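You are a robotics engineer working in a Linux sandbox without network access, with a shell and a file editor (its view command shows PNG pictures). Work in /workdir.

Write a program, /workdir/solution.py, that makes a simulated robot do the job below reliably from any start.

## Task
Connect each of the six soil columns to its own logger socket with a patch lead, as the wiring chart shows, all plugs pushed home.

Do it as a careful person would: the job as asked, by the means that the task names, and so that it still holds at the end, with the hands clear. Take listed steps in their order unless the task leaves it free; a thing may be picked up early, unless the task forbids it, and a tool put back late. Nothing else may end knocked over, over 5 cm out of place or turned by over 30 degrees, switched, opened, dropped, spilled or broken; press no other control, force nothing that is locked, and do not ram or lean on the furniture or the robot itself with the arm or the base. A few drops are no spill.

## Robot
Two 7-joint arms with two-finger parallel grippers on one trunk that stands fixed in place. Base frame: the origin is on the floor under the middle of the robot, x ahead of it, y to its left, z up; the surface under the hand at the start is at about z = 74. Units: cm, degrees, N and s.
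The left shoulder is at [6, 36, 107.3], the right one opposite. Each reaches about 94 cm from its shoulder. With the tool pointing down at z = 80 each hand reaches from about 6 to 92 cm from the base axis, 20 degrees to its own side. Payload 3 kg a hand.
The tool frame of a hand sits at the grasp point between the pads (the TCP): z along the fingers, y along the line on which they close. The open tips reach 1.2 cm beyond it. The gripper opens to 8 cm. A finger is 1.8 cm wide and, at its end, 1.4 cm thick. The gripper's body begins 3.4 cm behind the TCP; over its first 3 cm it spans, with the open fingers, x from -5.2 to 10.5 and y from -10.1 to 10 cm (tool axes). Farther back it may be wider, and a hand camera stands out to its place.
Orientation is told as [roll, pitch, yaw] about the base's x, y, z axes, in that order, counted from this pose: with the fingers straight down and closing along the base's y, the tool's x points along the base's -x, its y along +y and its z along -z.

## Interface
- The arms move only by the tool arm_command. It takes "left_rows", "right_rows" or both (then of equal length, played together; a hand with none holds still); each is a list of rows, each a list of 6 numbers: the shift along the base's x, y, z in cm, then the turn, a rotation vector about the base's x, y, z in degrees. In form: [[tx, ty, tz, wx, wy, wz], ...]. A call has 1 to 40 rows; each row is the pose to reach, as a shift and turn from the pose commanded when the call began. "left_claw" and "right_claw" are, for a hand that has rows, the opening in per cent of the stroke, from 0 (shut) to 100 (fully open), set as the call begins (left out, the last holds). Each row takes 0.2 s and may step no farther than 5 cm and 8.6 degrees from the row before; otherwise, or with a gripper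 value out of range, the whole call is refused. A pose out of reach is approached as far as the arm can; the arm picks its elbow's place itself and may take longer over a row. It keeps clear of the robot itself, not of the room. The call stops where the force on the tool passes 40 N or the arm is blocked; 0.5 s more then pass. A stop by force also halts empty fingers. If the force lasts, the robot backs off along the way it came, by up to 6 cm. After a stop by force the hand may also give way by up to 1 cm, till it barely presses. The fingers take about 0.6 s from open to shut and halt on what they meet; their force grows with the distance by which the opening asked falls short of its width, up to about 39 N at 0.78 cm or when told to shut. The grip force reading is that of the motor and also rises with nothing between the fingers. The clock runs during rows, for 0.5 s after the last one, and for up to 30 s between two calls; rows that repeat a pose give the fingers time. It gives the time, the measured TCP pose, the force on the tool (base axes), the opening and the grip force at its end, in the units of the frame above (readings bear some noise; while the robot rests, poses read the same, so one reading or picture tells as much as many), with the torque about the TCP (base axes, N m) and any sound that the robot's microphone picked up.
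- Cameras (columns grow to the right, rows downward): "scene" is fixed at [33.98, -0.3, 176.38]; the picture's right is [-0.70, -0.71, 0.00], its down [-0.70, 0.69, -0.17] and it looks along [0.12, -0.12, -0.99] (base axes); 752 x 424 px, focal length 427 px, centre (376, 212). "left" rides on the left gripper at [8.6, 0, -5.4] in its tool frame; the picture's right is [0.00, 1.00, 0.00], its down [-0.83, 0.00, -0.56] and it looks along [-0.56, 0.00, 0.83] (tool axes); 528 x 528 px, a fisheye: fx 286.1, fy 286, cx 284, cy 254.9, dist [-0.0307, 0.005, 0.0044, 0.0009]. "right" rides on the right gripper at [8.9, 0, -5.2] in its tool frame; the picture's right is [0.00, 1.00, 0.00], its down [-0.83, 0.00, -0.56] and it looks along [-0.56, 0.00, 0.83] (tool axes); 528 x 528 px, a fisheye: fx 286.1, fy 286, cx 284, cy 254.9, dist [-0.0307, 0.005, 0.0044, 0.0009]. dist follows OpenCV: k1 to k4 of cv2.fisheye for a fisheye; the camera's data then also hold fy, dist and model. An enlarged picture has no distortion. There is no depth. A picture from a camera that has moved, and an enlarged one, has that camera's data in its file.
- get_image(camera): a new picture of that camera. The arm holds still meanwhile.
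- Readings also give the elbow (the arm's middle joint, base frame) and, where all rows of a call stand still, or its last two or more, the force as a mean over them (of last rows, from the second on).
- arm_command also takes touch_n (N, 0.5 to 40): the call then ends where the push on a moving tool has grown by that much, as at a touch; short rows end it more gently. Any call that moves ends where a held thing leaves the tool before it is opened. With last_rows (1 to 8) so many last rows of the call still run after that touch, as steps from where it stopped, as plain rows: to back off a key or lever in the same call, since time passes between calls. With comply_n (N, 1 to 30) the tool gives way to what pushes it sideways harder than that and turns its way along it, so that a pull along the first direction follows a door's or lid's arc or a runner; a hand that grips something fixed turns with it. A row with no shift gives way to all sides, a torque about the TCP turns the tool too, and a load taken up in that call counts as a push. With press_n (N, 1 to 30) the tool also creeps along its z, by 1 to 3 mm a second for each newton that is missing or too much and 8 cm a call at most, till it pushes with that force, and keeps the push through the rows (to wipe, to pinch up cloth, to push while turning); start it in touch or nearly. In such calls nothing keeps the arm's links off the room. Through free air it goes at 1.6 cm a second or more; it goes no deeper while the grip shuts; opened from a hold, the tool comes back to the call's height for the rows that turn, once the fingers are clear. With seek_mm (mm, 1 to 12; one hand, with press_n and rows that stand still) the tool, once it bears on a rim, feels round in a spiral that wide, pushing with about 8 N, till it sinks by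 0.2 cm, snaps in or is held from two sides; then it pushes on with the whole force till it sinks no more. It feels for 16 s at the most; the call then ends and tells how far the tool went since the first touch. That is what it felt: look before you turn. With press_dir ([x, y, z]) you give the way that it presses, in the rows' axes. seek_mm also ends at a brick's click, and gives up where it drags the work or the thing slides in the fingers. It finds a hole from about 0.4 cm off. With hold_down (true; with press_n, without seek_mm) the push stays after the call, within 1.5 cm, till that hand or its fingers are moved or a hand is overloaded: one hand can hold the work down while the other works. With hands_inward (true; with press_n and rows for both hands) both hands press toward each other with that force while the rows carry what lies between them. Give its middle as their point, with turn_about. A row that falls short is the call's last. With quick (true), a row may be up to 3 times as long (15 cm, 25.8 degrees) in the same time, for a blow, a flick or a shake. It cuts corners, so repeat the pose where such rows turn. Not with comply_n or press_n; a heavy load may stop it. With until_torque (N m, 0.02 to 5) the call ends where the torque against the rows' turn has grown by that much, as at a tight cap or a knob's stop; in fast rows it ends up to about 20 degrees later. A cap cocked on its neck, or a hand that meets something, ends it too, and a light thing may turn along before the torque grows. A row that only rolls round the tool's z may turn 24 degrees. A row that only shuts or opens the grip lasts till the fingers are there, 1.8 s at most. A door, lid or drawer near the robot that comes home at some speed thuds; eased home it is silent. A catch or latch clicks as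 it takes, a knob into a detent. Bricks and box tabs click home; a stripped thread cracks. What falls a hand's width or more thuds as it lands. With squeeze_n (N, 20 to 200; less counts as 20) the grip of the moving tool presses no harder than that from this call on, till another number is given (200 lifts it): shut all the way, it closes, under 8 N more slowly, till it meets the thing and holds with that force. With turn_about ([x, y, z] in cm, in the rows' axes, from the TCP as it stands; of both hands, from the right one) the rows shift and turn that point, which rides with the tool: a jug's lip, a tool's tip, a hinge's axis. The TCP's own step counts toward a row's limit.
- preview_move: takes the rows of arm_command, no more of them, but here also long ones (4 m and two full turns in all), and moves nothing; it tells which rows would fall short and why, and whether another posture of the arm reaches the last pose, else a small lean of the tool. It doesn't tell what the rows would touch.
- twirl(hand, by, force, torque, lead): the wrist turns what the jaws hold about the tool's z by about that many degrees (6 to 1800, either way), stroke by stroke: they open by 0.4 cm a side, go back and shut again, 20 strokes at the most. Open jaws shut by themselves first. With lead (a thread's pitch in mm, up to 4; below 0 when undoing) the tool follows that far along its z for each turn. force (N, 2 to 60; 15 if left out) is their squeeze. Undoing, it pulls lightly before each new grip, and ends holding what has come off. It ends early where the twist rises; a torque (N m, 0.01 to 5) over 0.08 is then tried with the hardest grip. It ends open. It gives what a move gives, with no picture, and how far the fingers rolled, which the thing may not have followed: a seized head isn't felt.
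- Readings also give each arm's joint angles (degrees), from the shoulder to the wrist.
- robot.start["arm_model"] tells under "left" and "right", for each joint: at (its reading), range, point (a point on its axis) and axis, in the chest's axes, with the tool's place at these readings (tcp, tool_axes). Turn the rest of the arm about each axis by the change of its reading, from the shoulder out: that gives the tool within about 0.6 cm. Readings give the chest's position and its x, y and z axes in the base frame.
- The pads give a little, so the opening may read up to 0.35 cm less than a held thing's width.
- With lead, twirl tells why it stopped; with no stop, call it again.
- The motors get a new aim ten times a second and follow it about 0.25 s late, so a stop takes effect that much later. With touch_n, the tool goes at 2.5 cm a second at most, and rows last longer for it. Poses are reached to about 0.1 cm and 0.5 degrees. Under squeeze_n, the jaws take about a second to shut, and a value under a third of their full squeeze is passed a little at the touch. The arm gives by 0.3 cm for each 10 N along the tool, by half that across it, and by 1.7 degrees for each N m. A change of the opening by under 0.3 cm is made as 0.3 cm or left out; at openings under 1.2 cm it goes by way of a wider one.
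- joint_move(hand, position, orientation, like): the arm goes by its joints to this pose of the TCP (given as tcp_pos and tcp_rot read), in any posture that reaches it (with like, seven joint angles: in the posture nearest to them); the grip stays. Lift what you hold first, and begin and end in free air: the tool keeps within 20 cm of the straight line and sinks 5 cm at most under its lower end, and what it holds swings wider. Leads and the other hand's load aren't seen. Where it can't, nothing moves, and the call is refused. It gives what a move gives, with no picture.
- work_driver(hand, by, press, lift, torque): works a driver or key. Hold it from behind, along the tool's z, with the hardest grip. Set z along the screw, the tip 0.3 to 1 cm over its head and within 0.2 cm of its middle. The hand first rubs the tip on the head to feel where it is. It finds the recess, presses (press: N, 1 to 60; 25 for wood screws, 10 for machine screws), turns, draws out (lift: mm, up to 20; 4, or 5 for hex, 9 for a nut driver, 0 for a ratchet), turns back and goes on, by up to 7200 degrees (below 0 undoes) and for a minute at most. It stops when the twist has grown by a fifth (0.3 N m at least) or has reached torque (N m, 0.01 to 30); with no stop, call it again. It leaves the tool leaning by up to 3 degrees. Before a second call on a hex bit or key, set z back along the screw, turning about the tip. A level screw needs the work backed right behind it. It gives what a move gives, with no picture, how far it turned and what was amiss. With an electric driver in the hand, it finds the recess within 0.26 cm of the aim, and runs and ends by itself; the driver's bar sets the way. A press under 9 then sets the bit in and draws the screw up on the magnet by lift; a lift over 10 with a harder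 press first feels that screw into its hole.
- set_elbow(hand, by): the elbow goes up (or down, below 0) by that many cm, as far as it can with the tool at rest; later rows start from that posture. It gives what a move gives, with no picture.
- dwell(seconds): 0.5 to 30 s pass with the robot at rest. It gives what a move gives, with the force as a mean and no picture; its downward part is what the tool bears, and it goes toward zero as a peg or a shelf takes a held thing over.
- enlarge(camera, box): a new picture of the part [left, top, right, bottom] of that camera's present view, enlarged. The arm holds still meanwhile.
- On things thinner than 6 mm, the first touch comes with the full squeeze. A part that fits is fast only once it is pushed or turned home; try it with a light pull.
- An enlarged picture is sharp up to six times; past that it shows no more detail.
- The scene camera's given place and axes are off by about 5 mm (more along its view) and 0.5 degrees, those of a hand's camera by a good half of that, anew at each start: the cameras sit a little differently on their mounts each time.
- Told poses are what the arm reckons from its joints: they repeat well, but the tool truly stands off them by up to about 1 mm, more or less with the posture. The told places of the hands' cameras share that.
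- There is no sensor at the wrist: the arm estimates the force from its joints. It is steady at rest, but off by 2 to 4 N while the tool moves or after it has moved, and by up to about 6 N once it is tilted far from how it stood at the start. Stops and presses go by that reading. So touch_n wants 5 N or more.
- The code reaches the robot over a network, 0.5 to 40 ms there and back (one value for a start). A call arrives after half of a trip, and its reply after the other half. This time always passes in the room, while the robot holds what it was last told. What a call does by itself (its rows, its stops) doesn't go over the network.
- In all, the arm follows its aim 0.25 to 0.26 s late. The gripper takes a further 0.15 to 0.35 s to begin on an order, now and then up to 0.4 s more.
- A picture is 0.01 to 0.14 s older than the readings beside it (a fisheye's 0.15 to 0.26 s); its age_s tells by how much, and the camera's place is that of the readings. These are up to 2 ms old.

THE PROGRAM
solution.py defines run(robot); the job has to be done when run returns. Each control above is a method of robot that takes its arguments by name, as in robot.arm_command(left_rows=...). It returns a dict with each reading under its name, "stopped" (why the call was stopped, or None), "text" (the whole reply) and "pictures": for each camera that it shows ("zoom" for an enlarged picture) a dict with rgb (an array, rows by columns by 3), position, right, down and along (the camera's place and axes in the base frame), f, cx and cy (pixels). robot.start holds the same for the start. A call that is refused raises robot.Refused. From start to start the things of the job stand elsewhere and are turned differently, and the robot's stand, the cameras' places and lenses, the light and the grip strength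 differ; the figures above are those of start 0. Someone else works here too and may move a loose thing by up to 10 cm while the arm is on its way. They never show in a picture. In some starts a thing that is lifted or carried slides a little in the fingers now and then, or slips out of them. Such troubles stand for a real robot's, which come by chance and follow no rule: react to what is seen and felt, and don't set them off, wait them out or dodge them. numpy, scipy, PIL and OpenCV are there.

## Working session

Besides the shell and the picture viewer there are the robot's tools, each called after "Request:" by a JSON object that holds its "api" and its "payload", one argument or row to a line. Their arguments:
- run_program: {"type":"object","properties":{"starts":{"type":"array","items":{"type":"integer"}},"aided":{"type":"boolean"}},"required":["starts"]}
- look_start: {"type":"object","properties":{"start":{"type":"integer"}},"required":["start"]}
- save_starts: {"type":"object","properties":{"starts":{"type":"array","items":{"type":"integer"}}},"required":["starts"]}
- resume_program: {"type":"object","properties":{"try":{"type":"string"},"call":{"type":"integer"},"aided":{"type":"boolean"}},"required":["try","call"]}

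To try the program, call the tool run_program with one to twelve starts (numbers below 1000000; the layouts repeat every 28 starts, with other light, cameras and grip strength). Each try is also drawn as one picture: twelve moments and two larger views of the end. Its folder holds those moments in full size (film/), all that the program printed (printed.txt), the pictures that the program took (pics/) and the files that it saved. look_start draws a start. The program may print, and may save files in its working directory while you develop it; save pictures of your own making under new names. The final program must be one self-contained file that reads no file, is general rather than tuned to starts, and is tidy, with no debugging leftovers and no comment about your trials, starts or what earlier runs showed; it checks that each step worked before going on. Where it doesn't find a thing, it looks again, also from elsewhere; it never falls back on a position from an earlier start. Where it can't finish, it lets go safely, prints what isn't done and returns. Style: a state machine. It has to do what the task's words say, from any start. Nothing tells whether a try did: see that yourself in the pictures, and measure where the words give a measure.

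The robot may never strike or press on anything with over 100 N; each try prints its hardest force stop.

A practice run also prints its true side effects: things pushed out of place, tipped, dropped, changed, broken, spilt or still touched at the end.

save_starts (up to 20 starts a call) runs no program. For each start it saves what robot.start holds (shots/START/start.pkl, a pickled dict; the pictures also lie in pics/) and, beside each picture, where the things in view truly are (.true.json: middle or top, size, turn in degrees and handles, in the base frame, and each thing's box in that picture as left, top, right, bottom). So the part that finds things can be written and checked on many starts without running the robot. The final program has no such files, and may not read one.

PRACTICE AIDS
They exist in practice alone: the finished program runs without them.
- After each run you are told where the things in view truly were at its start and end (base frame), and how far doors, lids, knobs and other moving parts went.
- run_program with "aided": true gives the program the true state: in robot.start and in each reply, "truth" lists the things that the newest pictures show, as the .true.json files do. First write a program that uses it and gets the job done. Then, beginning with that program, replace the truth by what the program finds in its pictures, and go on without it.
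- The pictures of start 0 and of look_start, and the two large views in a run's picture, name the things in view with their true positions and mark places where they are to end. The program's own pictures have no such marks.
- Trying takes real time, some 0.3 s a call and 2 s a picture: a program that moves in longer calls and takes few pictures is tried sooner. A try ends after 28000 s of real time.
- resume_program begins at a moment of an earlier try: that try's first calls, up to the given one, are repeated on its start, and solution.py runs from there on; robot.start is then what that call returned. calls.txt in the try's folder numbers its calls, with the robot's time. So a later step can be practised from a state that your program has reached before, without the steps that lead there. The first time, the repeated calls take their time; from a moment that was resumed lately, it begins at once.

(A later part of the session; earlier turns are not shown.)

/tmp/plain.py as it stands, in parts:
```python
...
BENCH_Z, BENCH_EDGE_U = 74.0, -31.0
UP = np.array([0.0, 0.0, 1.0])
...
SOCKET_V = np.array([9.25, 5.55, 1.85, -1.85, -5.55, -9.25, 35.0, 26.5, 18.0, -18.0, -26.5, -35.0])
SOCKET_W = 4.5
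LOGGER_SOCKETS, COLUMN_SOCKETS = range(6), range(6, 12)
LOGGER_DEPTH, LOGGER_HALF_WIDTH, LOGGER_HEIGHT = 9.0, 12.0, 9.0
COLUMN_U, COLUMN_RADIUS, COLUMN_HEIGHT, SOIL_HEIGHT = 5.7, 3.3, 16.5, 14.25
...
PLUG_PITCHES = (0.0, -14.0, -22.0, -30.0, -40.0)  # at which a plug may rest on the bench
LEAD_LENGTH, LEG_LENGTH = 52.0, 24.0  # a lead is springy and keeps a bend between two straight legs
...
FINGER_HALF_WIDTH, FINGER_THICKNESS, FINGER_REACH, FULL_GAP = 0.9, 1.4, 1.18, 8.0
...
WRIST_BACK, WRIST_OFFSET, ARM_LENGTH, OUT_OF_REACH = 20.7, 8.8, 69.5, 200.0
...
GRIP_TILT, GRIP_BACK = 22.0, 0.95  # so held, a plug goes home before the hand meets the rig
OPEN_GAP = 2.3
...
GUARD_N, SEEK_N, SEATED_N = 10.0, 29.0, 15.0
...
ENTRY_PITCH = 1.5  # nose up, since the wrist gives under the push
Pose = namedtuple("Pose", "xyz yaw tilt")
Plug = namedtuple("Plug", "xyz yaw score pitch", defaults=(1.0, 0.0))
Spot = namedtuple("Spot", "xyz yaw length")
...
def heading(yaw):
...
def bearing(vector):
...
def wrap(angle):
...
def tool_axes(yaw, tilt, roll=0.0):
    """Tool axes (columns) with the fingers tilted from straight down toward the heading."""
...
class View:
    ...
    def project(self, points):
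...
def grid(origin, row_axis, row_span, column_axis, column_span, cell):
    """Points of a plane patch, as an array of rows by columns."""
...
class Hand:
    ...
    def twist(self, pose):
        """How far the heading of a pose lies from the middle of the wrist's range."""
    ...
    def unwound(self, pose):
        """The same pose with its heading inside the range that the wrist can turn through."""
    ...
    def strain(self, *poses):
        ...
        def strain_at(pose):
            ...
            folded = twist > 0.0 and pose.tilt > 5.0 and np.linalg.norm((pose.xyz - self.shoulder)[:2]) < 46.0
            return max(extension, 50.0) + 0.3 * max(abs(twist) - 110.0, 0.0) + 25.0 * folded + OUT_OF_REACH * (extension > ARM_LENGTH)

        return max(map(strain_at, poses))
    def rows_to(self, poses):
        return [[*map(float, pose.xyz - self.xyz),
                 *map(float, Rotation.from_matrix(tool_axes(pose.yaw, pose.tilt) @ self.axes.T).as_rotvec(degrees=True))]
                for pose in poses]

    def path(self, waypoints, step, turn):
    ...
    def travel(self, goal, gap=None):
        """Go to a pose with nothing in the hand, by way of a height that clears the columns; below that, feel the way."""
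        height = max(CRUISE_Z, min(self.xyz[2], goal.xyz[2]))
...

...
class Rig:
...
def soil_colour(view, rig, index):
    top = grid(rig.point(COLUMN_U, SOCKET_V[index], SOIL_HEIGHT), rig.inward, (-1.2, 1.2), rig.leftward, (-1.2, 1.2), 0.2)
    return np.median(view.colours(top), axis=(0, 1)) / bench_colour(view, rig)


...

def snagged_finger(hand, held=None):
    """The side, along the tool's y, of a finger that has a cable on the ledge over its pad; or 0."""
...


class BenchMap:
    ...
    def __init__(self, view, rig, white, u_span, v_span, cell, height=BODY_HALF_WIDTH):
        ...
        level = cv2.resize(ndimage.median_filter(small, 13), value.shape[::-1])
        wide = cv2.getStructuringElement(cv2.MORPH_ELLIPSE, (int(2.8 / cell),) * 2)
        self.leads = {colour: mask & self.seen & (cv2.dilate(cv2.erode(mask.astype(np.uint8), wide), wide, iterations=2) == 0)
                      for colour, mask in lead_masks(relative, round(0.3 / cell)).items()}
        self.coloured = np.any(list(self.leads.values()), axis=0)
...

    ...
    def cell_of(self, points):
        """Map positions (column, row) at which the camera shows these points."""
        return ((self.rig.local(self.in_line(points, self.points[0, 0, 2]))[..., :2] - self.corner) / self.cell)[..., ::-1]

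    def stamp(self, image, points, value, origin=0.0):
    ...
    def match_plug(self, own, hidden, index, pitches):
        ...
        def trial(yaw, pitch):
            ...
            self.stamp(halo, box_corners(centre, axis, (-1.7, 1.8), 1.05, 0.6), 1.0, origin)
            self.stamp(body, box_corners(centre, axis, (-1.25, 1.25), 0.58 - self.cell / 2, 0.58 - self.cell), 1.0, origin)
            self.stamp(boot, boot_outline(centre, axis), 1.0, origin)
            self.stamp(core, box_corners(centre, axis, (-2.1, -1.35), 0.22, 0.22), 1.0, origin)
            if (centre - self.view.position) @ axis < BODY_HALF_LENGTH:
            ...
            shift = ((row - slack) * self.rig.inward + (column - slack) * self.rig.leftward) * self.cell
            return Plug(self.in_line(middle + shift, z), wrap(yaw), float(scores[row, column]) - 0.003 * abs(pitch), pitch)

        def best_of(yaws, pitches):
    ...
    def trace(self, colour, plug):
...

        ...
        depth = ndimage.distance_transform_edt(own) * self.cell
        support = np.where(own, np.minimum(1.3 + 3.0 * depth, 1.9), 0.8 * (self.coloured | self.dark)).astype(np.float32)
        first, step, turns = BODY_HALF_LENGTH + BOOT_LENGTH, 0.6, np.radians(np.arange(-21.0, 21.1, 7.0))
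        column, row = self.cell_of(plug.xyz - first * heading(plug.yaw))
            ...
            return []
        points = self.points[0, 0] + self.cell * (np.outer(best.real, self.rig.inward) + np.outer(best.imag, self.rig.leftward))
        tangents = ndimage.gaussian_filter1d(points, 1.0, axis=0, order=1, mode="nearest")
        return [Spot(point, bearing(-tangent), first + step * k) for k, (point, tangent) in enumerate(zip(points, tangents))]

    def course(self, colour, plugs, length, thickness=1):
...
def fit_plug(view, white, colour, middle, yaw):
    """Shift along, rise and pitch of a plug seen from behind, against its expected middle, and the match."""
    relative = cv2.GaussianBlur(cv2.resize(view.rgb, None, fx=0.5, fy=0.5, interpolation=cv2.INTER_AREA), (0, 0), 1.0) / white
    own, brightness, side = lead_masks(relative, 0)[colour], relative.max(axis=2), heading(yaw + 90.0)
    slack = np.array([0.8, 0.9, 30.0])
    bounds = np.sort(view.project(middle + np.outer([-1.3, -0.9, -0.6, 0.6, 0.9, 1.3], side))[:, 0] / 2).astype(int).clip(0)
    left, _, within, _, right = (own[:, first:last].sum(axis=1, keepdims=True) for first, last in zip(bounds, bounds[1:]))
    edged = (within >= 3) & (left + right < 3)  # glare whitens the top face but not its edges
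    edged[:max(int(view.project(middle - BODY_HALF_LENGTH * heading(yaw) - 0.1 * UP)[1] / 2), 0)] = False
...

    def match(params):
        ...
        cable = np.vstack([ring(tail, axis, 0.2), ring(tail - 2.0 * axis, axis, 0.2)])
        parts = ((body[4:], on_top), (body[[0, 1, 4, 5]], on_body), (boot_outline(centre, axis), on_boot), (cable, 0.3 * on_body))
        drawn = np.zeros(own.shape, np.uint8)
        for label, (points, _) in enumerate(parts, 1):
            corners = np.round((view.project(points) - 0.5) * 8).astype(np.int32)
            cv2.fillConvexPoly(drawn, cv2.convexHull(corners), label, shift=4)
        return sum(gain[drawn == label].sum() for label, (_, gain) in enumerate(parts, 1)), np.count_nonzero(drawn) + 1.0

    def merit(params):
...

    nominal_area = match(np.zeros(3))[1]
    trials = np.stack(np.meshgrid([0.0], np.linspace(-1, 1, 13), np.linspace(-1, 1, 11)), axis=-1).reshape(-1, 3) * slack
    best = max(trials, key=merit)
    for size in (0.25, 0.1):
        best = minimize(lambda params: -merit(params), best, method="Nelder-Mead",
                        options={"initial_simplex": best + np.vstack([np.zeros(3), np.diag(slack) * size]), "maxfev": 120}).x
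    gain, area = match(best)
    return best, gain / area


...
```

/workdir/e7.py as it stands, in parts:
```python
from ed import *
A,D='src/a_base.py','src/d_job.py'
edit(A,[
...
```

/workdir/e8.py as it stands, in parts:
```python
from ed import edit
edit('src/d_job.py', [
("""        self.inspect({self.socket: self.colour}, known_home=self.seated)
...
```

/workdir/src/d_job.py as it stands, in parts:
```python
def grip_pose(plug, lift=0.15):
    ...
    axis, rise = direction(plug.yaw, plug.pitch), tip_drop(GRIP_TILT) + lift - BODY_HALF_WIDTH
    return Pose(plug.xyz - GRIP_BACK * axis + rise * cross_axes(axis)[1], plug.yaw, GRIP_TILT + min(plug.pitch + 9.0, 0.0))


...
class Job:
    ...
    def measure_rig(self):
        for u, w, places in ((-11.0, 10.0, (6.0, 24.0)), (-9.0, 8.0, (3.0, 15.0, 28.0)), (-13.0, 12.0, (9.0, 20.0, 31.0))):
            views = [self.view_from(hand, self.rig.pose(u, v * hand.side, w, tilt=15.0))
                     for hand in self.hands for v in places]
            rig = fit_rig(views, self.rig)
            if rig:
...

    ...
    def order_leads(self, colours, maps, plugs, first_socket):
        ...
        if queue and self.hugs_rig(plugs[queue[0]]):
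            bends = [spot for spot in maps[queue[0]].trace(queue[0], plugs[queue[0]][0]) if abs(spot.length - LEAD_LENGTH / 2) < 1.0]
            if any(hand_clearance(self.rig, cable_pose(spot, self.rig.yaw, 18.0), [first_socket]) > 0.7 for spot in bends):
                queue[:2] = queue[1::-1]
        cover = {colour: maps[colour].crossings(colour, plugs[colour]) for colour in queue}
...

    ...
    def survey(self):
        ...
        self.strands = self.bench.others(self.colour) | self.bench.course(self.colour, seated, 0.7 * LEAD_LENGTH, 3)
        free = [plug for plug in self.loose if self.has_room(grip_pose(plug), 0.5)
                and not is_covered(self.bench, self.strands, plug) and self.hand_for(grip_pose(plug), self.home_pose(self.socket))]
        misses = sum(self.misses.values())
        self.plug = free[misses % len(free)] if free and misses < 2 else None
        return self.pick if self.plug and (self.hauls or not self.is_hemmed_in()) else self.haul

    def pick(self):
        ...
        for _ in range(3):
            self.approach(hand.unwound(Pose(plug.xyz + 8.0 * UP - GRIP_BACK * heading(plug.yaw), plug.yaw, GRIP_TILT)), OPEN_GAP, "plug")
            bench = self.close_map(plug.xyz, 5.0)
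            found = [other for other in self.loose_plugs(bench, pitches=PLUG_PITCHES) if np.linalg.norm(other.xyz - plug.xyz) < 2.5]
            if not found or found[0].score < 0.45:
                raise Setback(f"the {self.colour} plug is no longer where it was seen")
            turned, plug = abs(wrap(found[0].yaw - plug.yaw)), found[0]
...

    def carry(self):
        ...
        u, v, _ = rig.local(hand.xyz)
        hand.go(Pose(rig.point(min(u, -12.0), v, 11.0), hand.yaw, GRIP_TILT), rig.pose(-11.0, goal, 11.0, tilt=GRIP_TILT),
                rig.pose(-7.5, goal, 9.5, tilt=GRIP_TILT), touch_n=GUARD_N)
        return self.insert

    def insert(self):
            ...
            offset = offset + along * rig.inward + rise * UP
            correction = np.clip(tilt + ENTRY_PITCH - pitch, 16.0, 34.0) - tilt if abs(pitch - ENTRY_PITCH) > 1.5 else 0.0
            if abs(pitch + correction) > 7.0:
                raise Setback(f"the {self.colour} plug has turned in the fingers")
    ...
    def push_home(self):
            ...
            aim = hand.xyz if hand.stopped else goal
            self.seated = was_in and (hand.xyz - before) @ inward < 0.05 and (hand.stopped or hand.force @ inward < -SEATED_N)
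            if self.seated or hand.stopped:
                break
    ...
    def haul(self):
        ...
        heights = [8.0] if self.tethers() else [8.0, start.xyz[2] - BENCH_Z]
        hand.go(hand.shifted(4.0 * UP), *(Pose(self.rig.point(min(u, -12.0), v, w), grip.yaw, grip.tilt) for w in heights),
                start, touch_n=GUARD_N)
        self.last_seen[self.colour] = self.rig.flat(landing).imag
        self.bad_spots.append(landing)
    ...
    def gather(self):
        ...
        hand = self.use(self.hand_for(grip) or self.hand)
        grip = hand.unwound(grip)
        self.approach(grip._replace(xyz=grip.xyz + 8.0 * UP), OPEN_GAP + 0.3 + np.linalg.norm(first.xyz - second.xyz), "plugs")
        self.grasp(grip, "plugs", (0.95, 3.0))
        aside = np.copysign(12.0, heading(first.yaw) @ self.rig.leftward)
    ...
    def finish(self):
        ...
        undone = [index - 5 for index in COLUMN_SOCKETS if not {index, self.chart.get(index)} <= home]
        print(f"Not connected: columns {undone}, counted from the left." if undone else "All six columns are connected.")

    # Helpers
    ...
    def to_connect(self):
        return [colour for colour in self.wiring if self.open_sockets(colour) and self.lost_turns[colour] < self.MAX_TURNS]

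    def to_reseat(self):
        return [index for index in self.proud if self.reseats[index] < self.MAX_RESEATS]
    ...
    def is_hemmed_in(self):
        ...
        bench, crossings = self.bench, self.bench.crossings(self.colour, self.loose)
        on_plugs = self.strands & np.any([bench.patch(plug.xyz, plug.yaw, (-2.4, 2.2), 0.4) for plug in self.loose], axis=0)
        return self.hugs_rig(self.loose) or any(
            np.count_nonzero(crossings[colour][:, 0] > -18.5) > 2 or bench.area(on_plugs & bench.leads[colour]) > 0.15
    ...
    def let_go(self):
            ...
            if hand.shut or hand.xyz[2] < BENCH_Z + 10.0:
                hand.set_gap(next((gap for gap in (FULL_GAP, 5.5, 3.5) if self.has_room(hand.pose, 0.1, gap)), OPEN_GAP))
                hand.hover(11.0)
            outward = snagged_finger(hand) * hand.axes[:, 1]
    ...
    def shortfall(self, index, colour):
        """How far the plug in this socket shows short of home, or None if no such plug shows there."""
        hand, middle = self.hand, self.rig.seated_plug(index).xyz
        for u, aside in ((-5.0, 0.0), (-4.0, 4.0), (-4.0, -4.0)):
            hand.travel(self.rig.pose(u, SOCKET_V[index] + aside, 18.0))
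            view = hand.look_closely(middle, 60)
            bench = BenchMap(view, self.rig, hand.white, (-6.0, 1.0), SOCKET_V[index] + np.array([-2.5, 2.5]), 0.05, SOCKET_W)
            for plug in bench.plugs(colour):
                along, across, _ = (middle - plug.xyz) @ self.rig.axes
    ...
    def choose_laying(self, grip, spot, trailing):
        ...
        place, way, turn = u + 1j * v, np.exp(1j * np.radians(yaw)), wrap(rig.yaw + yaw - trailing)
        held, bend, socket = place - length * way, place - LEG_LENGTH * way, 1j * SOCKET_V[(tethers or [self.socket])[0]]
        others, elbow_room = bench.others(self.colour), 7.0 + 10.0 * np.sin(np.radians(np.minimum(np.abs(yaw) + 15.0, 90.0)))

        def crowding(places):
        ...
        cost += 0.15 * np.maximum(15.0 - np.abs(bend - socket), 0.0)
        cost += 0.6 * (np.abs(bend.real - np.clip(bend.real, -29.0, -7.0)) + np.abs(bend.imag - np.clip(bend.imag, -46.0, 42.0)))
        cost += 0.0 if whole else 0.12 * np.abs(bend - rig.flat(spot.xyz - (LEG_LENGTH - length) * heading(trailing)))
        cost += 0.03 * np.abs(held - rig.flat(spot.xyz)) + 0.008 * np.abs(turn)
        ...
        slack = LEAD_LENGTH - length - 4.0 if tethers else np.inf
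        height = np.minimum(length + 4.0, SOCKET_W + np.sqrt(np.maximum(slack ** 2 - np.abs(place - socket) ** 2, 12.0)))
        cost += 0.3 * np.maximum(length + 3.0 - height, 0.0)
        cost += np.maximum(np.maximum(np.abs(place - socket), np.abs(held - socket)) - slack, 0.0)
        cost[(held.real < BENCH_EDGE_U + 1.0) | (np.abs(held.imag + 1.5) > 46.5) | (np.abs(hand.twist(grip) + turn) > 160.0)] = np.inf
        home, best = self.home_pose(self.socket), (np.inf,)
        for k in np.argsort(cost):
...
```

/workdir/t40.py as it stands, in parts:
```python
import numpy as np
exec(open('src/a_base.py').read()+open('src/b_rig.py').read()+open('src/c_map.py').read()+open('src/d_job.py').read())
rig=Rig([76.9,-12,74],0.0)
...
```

```bash
cd /workdir && cp -r src src_run027fix && cat > e9.py <<'E'
from ed import edit
edit('src/a_base.py', [
("LOGGER_SOCKETS, COLUMN_SOCKETS = range(6), range(6, 12)\n", "COLUMN_SOCKETS = range(6, 12)\n"),
("""            return max(extension, 50.0) + 0.3 * max(abs(twist) - 110.0, 0.0) + 25.0 * folded + OUT_OF_REACH * (extension > ARM_LENGTH)
""","""            return (max(extension, 50.0) + 0.3 * max(abs(twist) - 110.0, 0.0) + 25.0 * folded
                    + OUT_OF_REACH * (extension > ARM_LENGTH))
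"""),
("""        return [[*map(float, pose.xyz - self.xyz),
                 *map(float, Rotation.from_matrix(tool_axes(pose.yaw, pose.tilt) @ self.axes.T).as_rotvec(degrees=True))]
                for pose in poses]
""","""        turns = [Rotation.from_matrix(tool_axes(pose.yaw, pose.tilt) @ self.axes.T) for pose in poses]
        return [np.r_[pose.xyz - self.xyz, turn.as_rotvec(degrees=True)].tolist() for pose, turn in zip(poses, turns)]
"""),
('''"""Go to a pose with nothing in the hand, by way of a height that clears the columns; below that, feel the way."""''',
 '''"""Go to a pose empty-handed, by way of a height that clears the columns; below that, feel the way."""'''),
])
edit('src/b_rig.py', [
("""    top = grid(rig.point(COLUMN_U, SOCKET_V[index], SOIL_HEIGHT), rig.inward, (-1.2, 1.2), rig.leftward, (-1.2, 1.2), 0.2)
""","""    middle = rig.point(COLUMN_U, SOCKET_V[index], SOIL_HEIGHT)
    top = grid(middle, rig.inward, (-1.2, 1.2), rig.leftward, (-1.2, 1.2), 0.2)
"""),
])
edit('src/c_map.py', [
("""        wide = cv2.getStructuringElement(cv2.MORPH_ELLIPSE, (int(2.8 / cell),) * 2)
        self.leads = {colour: mask & self.seen & (cv2.dilate(cv2.erode(mask.astype(np.uint8), wide), wide, iterations=2) == 0)
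""","""        self.leads = {colour: mask & self.seen & ~wide_patches(mask, int(2.8 / cell))
"""),
("""def snagged_finger(""",'''def wide_patches(mask, width):
    """The parts of a mask that are at least that many pixels wide, with their surroundings."""
    disc = cv2.getStructuringElement(cv2.MORPH_ELLIPSE, (width, width))
    return cv2.dilate(cv2.erode(mask.astype(np.uint8), disc), disc, iterations=2) > 0


def snagged_finger('''),
("""        return ((self.rig.local(self.in_line(points, self.points[0, 0, 2]))[..., :2] - self.corner) / self.cell)[..., ::-1]
""","""        places = self.rig.local(self.in_line(points, self.points[0, 0, 2]))[..., :2]
        return ((places - self.corner) / self.cell)[..., ::-1]
"""),
("""            self.stamp(body, box_corners(centre, axis, (-1.25, 1.25), 0.58 - self.cell / 2, 0.58 - self.cell), 1.0, origin)
""","""            self.stamp(body, box_corners(centre, axis, (-1.25, 1.25), 0.58 - self.cell / 2, 0.58 - self.cell),
                       1.0, origin)
"""),
("""            return Plug(self.in_line(middle + shift, z), wrap(yaw), float(scores[row, column]) - 0.003 * abs(pitch), pitch)
""","""            score = float(scores[row, column]) - 0.003 * abs(pitch)
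            return Plug(self.in_line(middle + shift, z), wrap(yaw), score, pitch)
"""),
("""        support = np.where(own, np.minimum(1.3 + 3.0 * depth, 1.9), 0.8 * (self.coloured | self.dark)).astype(np.float32)
""","""        hidden = self.coloured | self.dark
        support = np.where(own, np.minimum(1.3 + 3.0 * depth, 1.9), 0.8 * hidden).astype(np.float32)
"""),
("""        points = self.points[0, 0] + self.cell * (np.outer(best.real, self.rig.inward) + np.outer(best.imag, self.rig.leftward))
""","""        offsets = np.outer(best.real, self.rig.inward) + np.outer(best.imag, self.rig.leftward)
        points = self.points[0, 0] + self.cell * offsets
"""),
("""        return [Spot(point, bearing(-tangent), first + step * k) for k, (point, tangent) in enumerate(zip(points, tangents))]
""","""        return [Spot(points[k], bearing(-tangents[k]), first + step * k) for k in range(len(points))]
"""),
("""    relative = cv2.GaussianBlur(cv2.resize(view.rgb, None, fx=0.5, fy=0.5, interpolation=cv2.INTER_AREA), (0, 0), 1.0) / white
""","""    halved = cv2.resize(view.rgb, None, fx=0.5, fy=0.5, interpolation=cv2.INTER_AREA)
    relative = cv2.GaussianBlur(halved, (0, 0), 1.0) / white
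"""),
("""    bounds = np.sort(view.project(middle + np.outer([-1.3, -0.9, -0.6, 0.6, 0.9, 1.3], side))[:, 0] / 2).astype(int).clip(0)
    left, _, within, _, right = (own[:, first:last].sum(axis=1, keepdims=True) for first, last in zip(bounds, bounds[1:]))
""","""    marks = middle + np.outer([-1.3, -0.9, -0.6, 0.6, 0.9, 1.3], side)
    bounds = np.sort(view.project(marks)[:, 0] / 2).astype(int).clip(0)
    left, _, within, _, right = (own[:, first:last].sum(axis=1, keepdims=True)
                                 for first, last in zip(bounds, bounds[1:]))
"""),
("""        parts = ((body[4:], on_top), (body[[0, 1, 4, 5]], on_body), (boot_outline(centre, axis), on_boot), (cable, 0.3 * on_body))
""","""        parts = ((body[4:], on_top), (body[[0, 1, 4, 5]], on_body), (boot_outline(centre, axis), on_boot),
                 (cable, 0.3 * on_body))
"""),
("""        return sum(gain[drawn == label].sum() for label, (_, gain) in enumerate(parts, 1)), np.count_nonzero(drawn) + 1.0
""","""        total = sum(gain[drawn == label].sum() for label, (_, gain) in enumerate(parts, 1))
        return total, np.count_nonzero(drawn) + 1.0
"""),
("""    trials = np.stack(np.meshgrid([0.0], np.linspace(-1, 1, 13), np.linspace(-1, 1, 11)), axis=-1).reshape(-1, 3) * slack
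    best = max(trials, key=merit)
    for size in (0.25, 0.1):
        best = minimize(lambda params: -merit(params), best, method="Nelder-Mead",
                        options={"initial_simplex": best + np.vstack([np.zeros(3), np.diag(slack) * size]), "maxfev": 120}).x
""","""    trials = np.stack(np.meshgrid([0.0], np.linspace(-1, 1, 13), np.linspace(-1, 1, 11)), axis=-1).reshape(-1, 3)
    best = max(trials * slack, key=merit)
    for size in (0.25, 0.1):
        simplex = best + np.vstack([np.zeros(3), np.diag(slack) * size])
        best = minimize(lambda params: -merit(params), best, method="Nelder-Mead",
                        options={"initial_simplex": simplex, "maxfev": 120}).x
"""),
])
edit('src/d_job.py', [
("""    return Pose(plug.xyz - GRIP_BACK * axis + rise * cross_axes(axis)[1], plug.yaw, GRIP_TILT + min(plug.pitch + 9.0, 0.0))
""","""    tilt = GRIP_TILT + min(plug.pitch + 9.0, 0.0)
    return Pose(plug.xyz - GRIP_BACK * axis + rise * cross_axes(axis)[1], plug.yaw, tilt)
"""),
("""        for u, w, places in ((-11.0, 10.0, (6.0, 24.0)), (-9.0, 8.0, (3.0, 15.0, 28.0)), (-13.0, 12.0, (9.0, 20.0, 31.0))):
""","""        for u, w, places in ((-11.0, 10.0, (6.0, 24.0)),
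                             (-9.0, 8.0, (3.0, 15.0, 28.0)),
                             (-13.0, 12.0, (9.0, 20.0, 31.0))):
"""),
("""            bends = [spot for spot in maps[queue[0]].trace(queue[0], plugs[queue[0]][0]) if abs(spot.length - LEAD_LENGTH / 2) < 1.0]
            if any(hand_clearance(self.rig, cable_pose(spot, self.rig.yaw, 18.0), [first_socket]) > 0.7 for spot in bends):
""","""            spots = maps[queue[0]].trace(queue[0], plugs[queue[0]][0])
            grips = [cable_pose(spot, self.rig.yaw, 18.0) for spot in spots if abs(spot.length - LEAD_LENGTH / 2) < 1.0]
            if any(hand_clearance(self.rig, grip, [first_socket]) > 0.7 for grip in grips):
"""),
("""        free = [plug for plug in self.loose if self.has_room(grip_pose(plug), 0.5)
                and not is_covered(self.bench, self.strands, plug) and self.hand_for(grip_pose(plug), self.home_pose(self.socket))]
""","""        free = [plug for plug in self.loose
                if self.has_room(grip_pose(plug), 0.5) and not is_covered(self.bench, self.strands, plug)
                and self.hand_for(grip_pose(plug), self.home_pose(self.socket))]
"""),
("""            self.approach(hand.unwound(Pose(plug.xyz + 8.0 * UP - GRIP_BACK * heading(plug.yaw), plug.yaw, GRIP_TILT)), OPEN_GAP, "plug")
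""","""            above = Pose(plug.xyz + 8.0 * UP - GRIP_BACK * heading(plug.yaw), plug.yaw, GRIP_TILT)
            self.approach(hand.unwound(above), OPEN_GAP, "plug")
"""),
("""            found = [other for other in self.loose_plugs(bench, pitches=PLUG_PITCHES) if np.linalg.norm(other.xyz - plug.xyz) < 2.5]
""","""            found = [other for other in self.loose_plugs(bench, pitches=PLUG_PITCHES)
                     if np.linalg.norm(other.xyz - plug.xyz) < 2.5]
"""),
("""        hand.go(Pose(rig.point(min(u, -12.0), v, 11.0), hand.yaw, GRIP_TILT), rig.pose(-11.0, goal, 11.0, tilt=GRIP_TILT),
""","""        hand.go(Pose(rig.point(min(u, -12.0), v, 11.0), hand.yaw, GRIP_TILT),
                rig.pose(-11.0, goal, 11.0, tilt=GRIP_TILT),
"""),
("""            correction = np.clip(tilt + ENTRY_PITCH - pitch, 16.0, 34.0) - tilt if abs(pitch - ENTRY_PITCH) > 1.5 else 0.0
""","""            droop = ENTRY_PITCH - pitch
            correction = np.clip(tilt + droop, 16.0, 34.0) - tilt if abs(droop) > 1.5 else 0.0
"""),
("""            self.seated = was_in and (hand.xyz - before) @ inward < 0.05 and (hand.stopped or hand.force @ inward < -SEATED_N)
""","""            bears = hand.stopped or hand.force @ inward < -SEATED_N
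            self.seated = was_in and bears and (hand.xyz - before) @ inward < 0.05
"""),
("""        hand.go(hand.shifted(4.0 * UP), *(Pose(self.rig.point(min(u, -12.0), v, w), grip.yaw, grip.tilt) for w in heights),
                start, touch_n=GUARD_N)
""","""        lifted = [grip._replace(xyz=self.rig.point(min(u, -12.0), v, w)) for w in heights]
        hand.go(hand.shifted(4.0 * UP), *lifted, start, touch_n=GUARD_N)
"""),
("""        grip = hand.unwound(grip)
        self.approach(grip._replace(xyz=grip.xyz + 8.0 * UP), OPEN_GAP + 0.3 + np.linalg.norm(first.xyz - second.xyz), "plugs")
""","""        grip, gap = hand.unwound(grip), OPEN_GAP + 0.3 + np.linalg.norm(first.xyz - second.xyz)
        self.approach(grip._replace(xyz=grip.xyz + 8.0 * UP), gap, "plugs")
"""),
("""        print(f"Not connected: columns {undone}, counted from the left." if undone else "All six columns are connected.")
""","""        print(f"Not connected: columns {undone} from the left." if undone else "All six columns are connected.")
"""),
("""        return [colour for colour in self.wiring if self.open_sockets(colour) and self.lost_turns[colour] < self.MAX_TURNS]
""","""        return [colour for colour in self.wiring
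                if self.open_sockets(colour) and self.lost_turns[colour] < self.MAX_TURNS]
"""),
("""        on_plugs = self.strands & np.any([bench.patch(plug.xyz, plug.yaw, (-2.4, 2.2), 0.4) for plug in self.loose], axis=0)
""","""        patches = [bench.patch(plug.xyz, plug.yaw, (-2.4, 2.2), 0.4) for plug in self.loose]
        on_plugs = self.strands & np.any(patches, axis=0)
"""),
("""                hand.set_gap(next((gap for gap in (FULL_GAP, 5.5, 3.5) if self.has_room(hand.pose, 0.1, gap)), OPEN_GAP))
""","""                gaps = [gap for gap in (FULL_GAP, 5.5, 3.5) if self.has_room(hand.pose, 0.1, gap)]
                hand.set_gap(max(gaps, default=OPEN_GAP))
"""),
("""        hand, middle = self.hand, self.rig.seated_plug(index).xyz
""","""        hand, middle, v = self.hand, self.rig.seated_plug(index).xyz, SOCKET_V[index]
"""),
("""            hand.travel(self.rig.pose(u, SOCKET_V[index] + aside, 18.0))
""","""            hand.travel(self.rig.pose(u, v + aside, 18.0))
"""),
("""            bench = BenchMap(view, self.rig, hand.white, (-6.0, 1.0), SOCKET_V[index] + np.array([-2.5, 2.5]), 0.05, SOCKET_W)
""","""            bench = BenchMap(view, self.rig, hand.white, (-6.0, 1.0), (v - 2.5, v + 2.5), 0.05, SOCKET_W)
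"""),
("""        held, bend, socket = place - length * way, place - LEG_LENGTH * way, 1j * SOCKET_V[(tethers or [self.socket])[0]]
        others, elbow_room = bench.others(self.colour), 7.0 + 10.0 * np.sin(np.radians(np.minimum(np.abs(yaw) + 15.0, 90.0)))
""","""        held, bend = place - length * way, place - LEG_LENGTH * way
        socket, others = 1j * SOCKET_V[(tethers or [self.socket])[0]], bench.others(self.colour)
        elbow_room = 7.0 + 10.0 * np.sin(np.radians(np.minimum(np.abs(yaw) + 15.0, 90.0)))
"""),
("""        cost += 0.6 * (np.abs(bend.real - np.clip(bend.real, -29.0, -7.0)) + np.abs(bend.imag - np.clip(bend.imag, -46.0, 42.0)))
""","""        cost += 0.6 * np.abs(bend.real - np.clip(bend.real, -29.0, -7.0))
        cost += 0.6 * np.abs(bend.imag - np.clip(bend.imag, -46.0, 42.0))
"""),
("""        height = np.minimum(length + 4.0, SOCKET_W + np.sqrt(np.maximum(slack ** 2 - np.abs(place - socket) ** 2, 12.0)))
""","""        headroom = SOCKET_W + np.sqrt(np.maximum(slack ** 2 - np.abs(place - socket) ** 2, 12.0))
        height = np.minimum(length + 4.0, headroom)
"""),
("""        cost[(held.real < BENCH_EDGE_U + 1.0) | (np.abs(held.imag + 1.5) > 46.5) | (np.abs(hand.twist(grip) + turn) > 160.0)] = np.inf
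""","""        off_bench = (held.real < BENCH_EDGE_U + 1.0) | (np.abs(held.imag + 1.5) > 46.5)
        cost[off_bench | (np.abs(hand.twist(grip) + turn) > 160.0)] = np.inf
"""),
])
E
python3 e9.py && cat src/a_base.py src/b_rig.py src/c_map.py src/d_job.py > /tmp/plain.py; python3 t43.py; python3 build.py dev.py; grep -n "hidden" src/c_map.py
```

```text
once: []
attrs set()
long []
1596 lines
76:        hidden = ndimage.binary_dilation(self.others(colour), iterations=round(0.15 / self.cell)) & ~own
83:            found.append(self.match_plug(own, hidden, index, pitches))
90:    def match_plug(self, own, hidden, index, pitches):
95:        layers = [np.where(own, 1.0, np.where(hidden, 0.5, -1.0)),
96:                  np.where(self.dark, 1.0, np.where(hidden, 0.4, -0.5)),
159:        hidden = self.coloured | self.dark
160:        support = np.where(own, np.minimum(1.3 + 3.0 * depth, 1.9), 0.8 * hidden).astype(np.float32)
```

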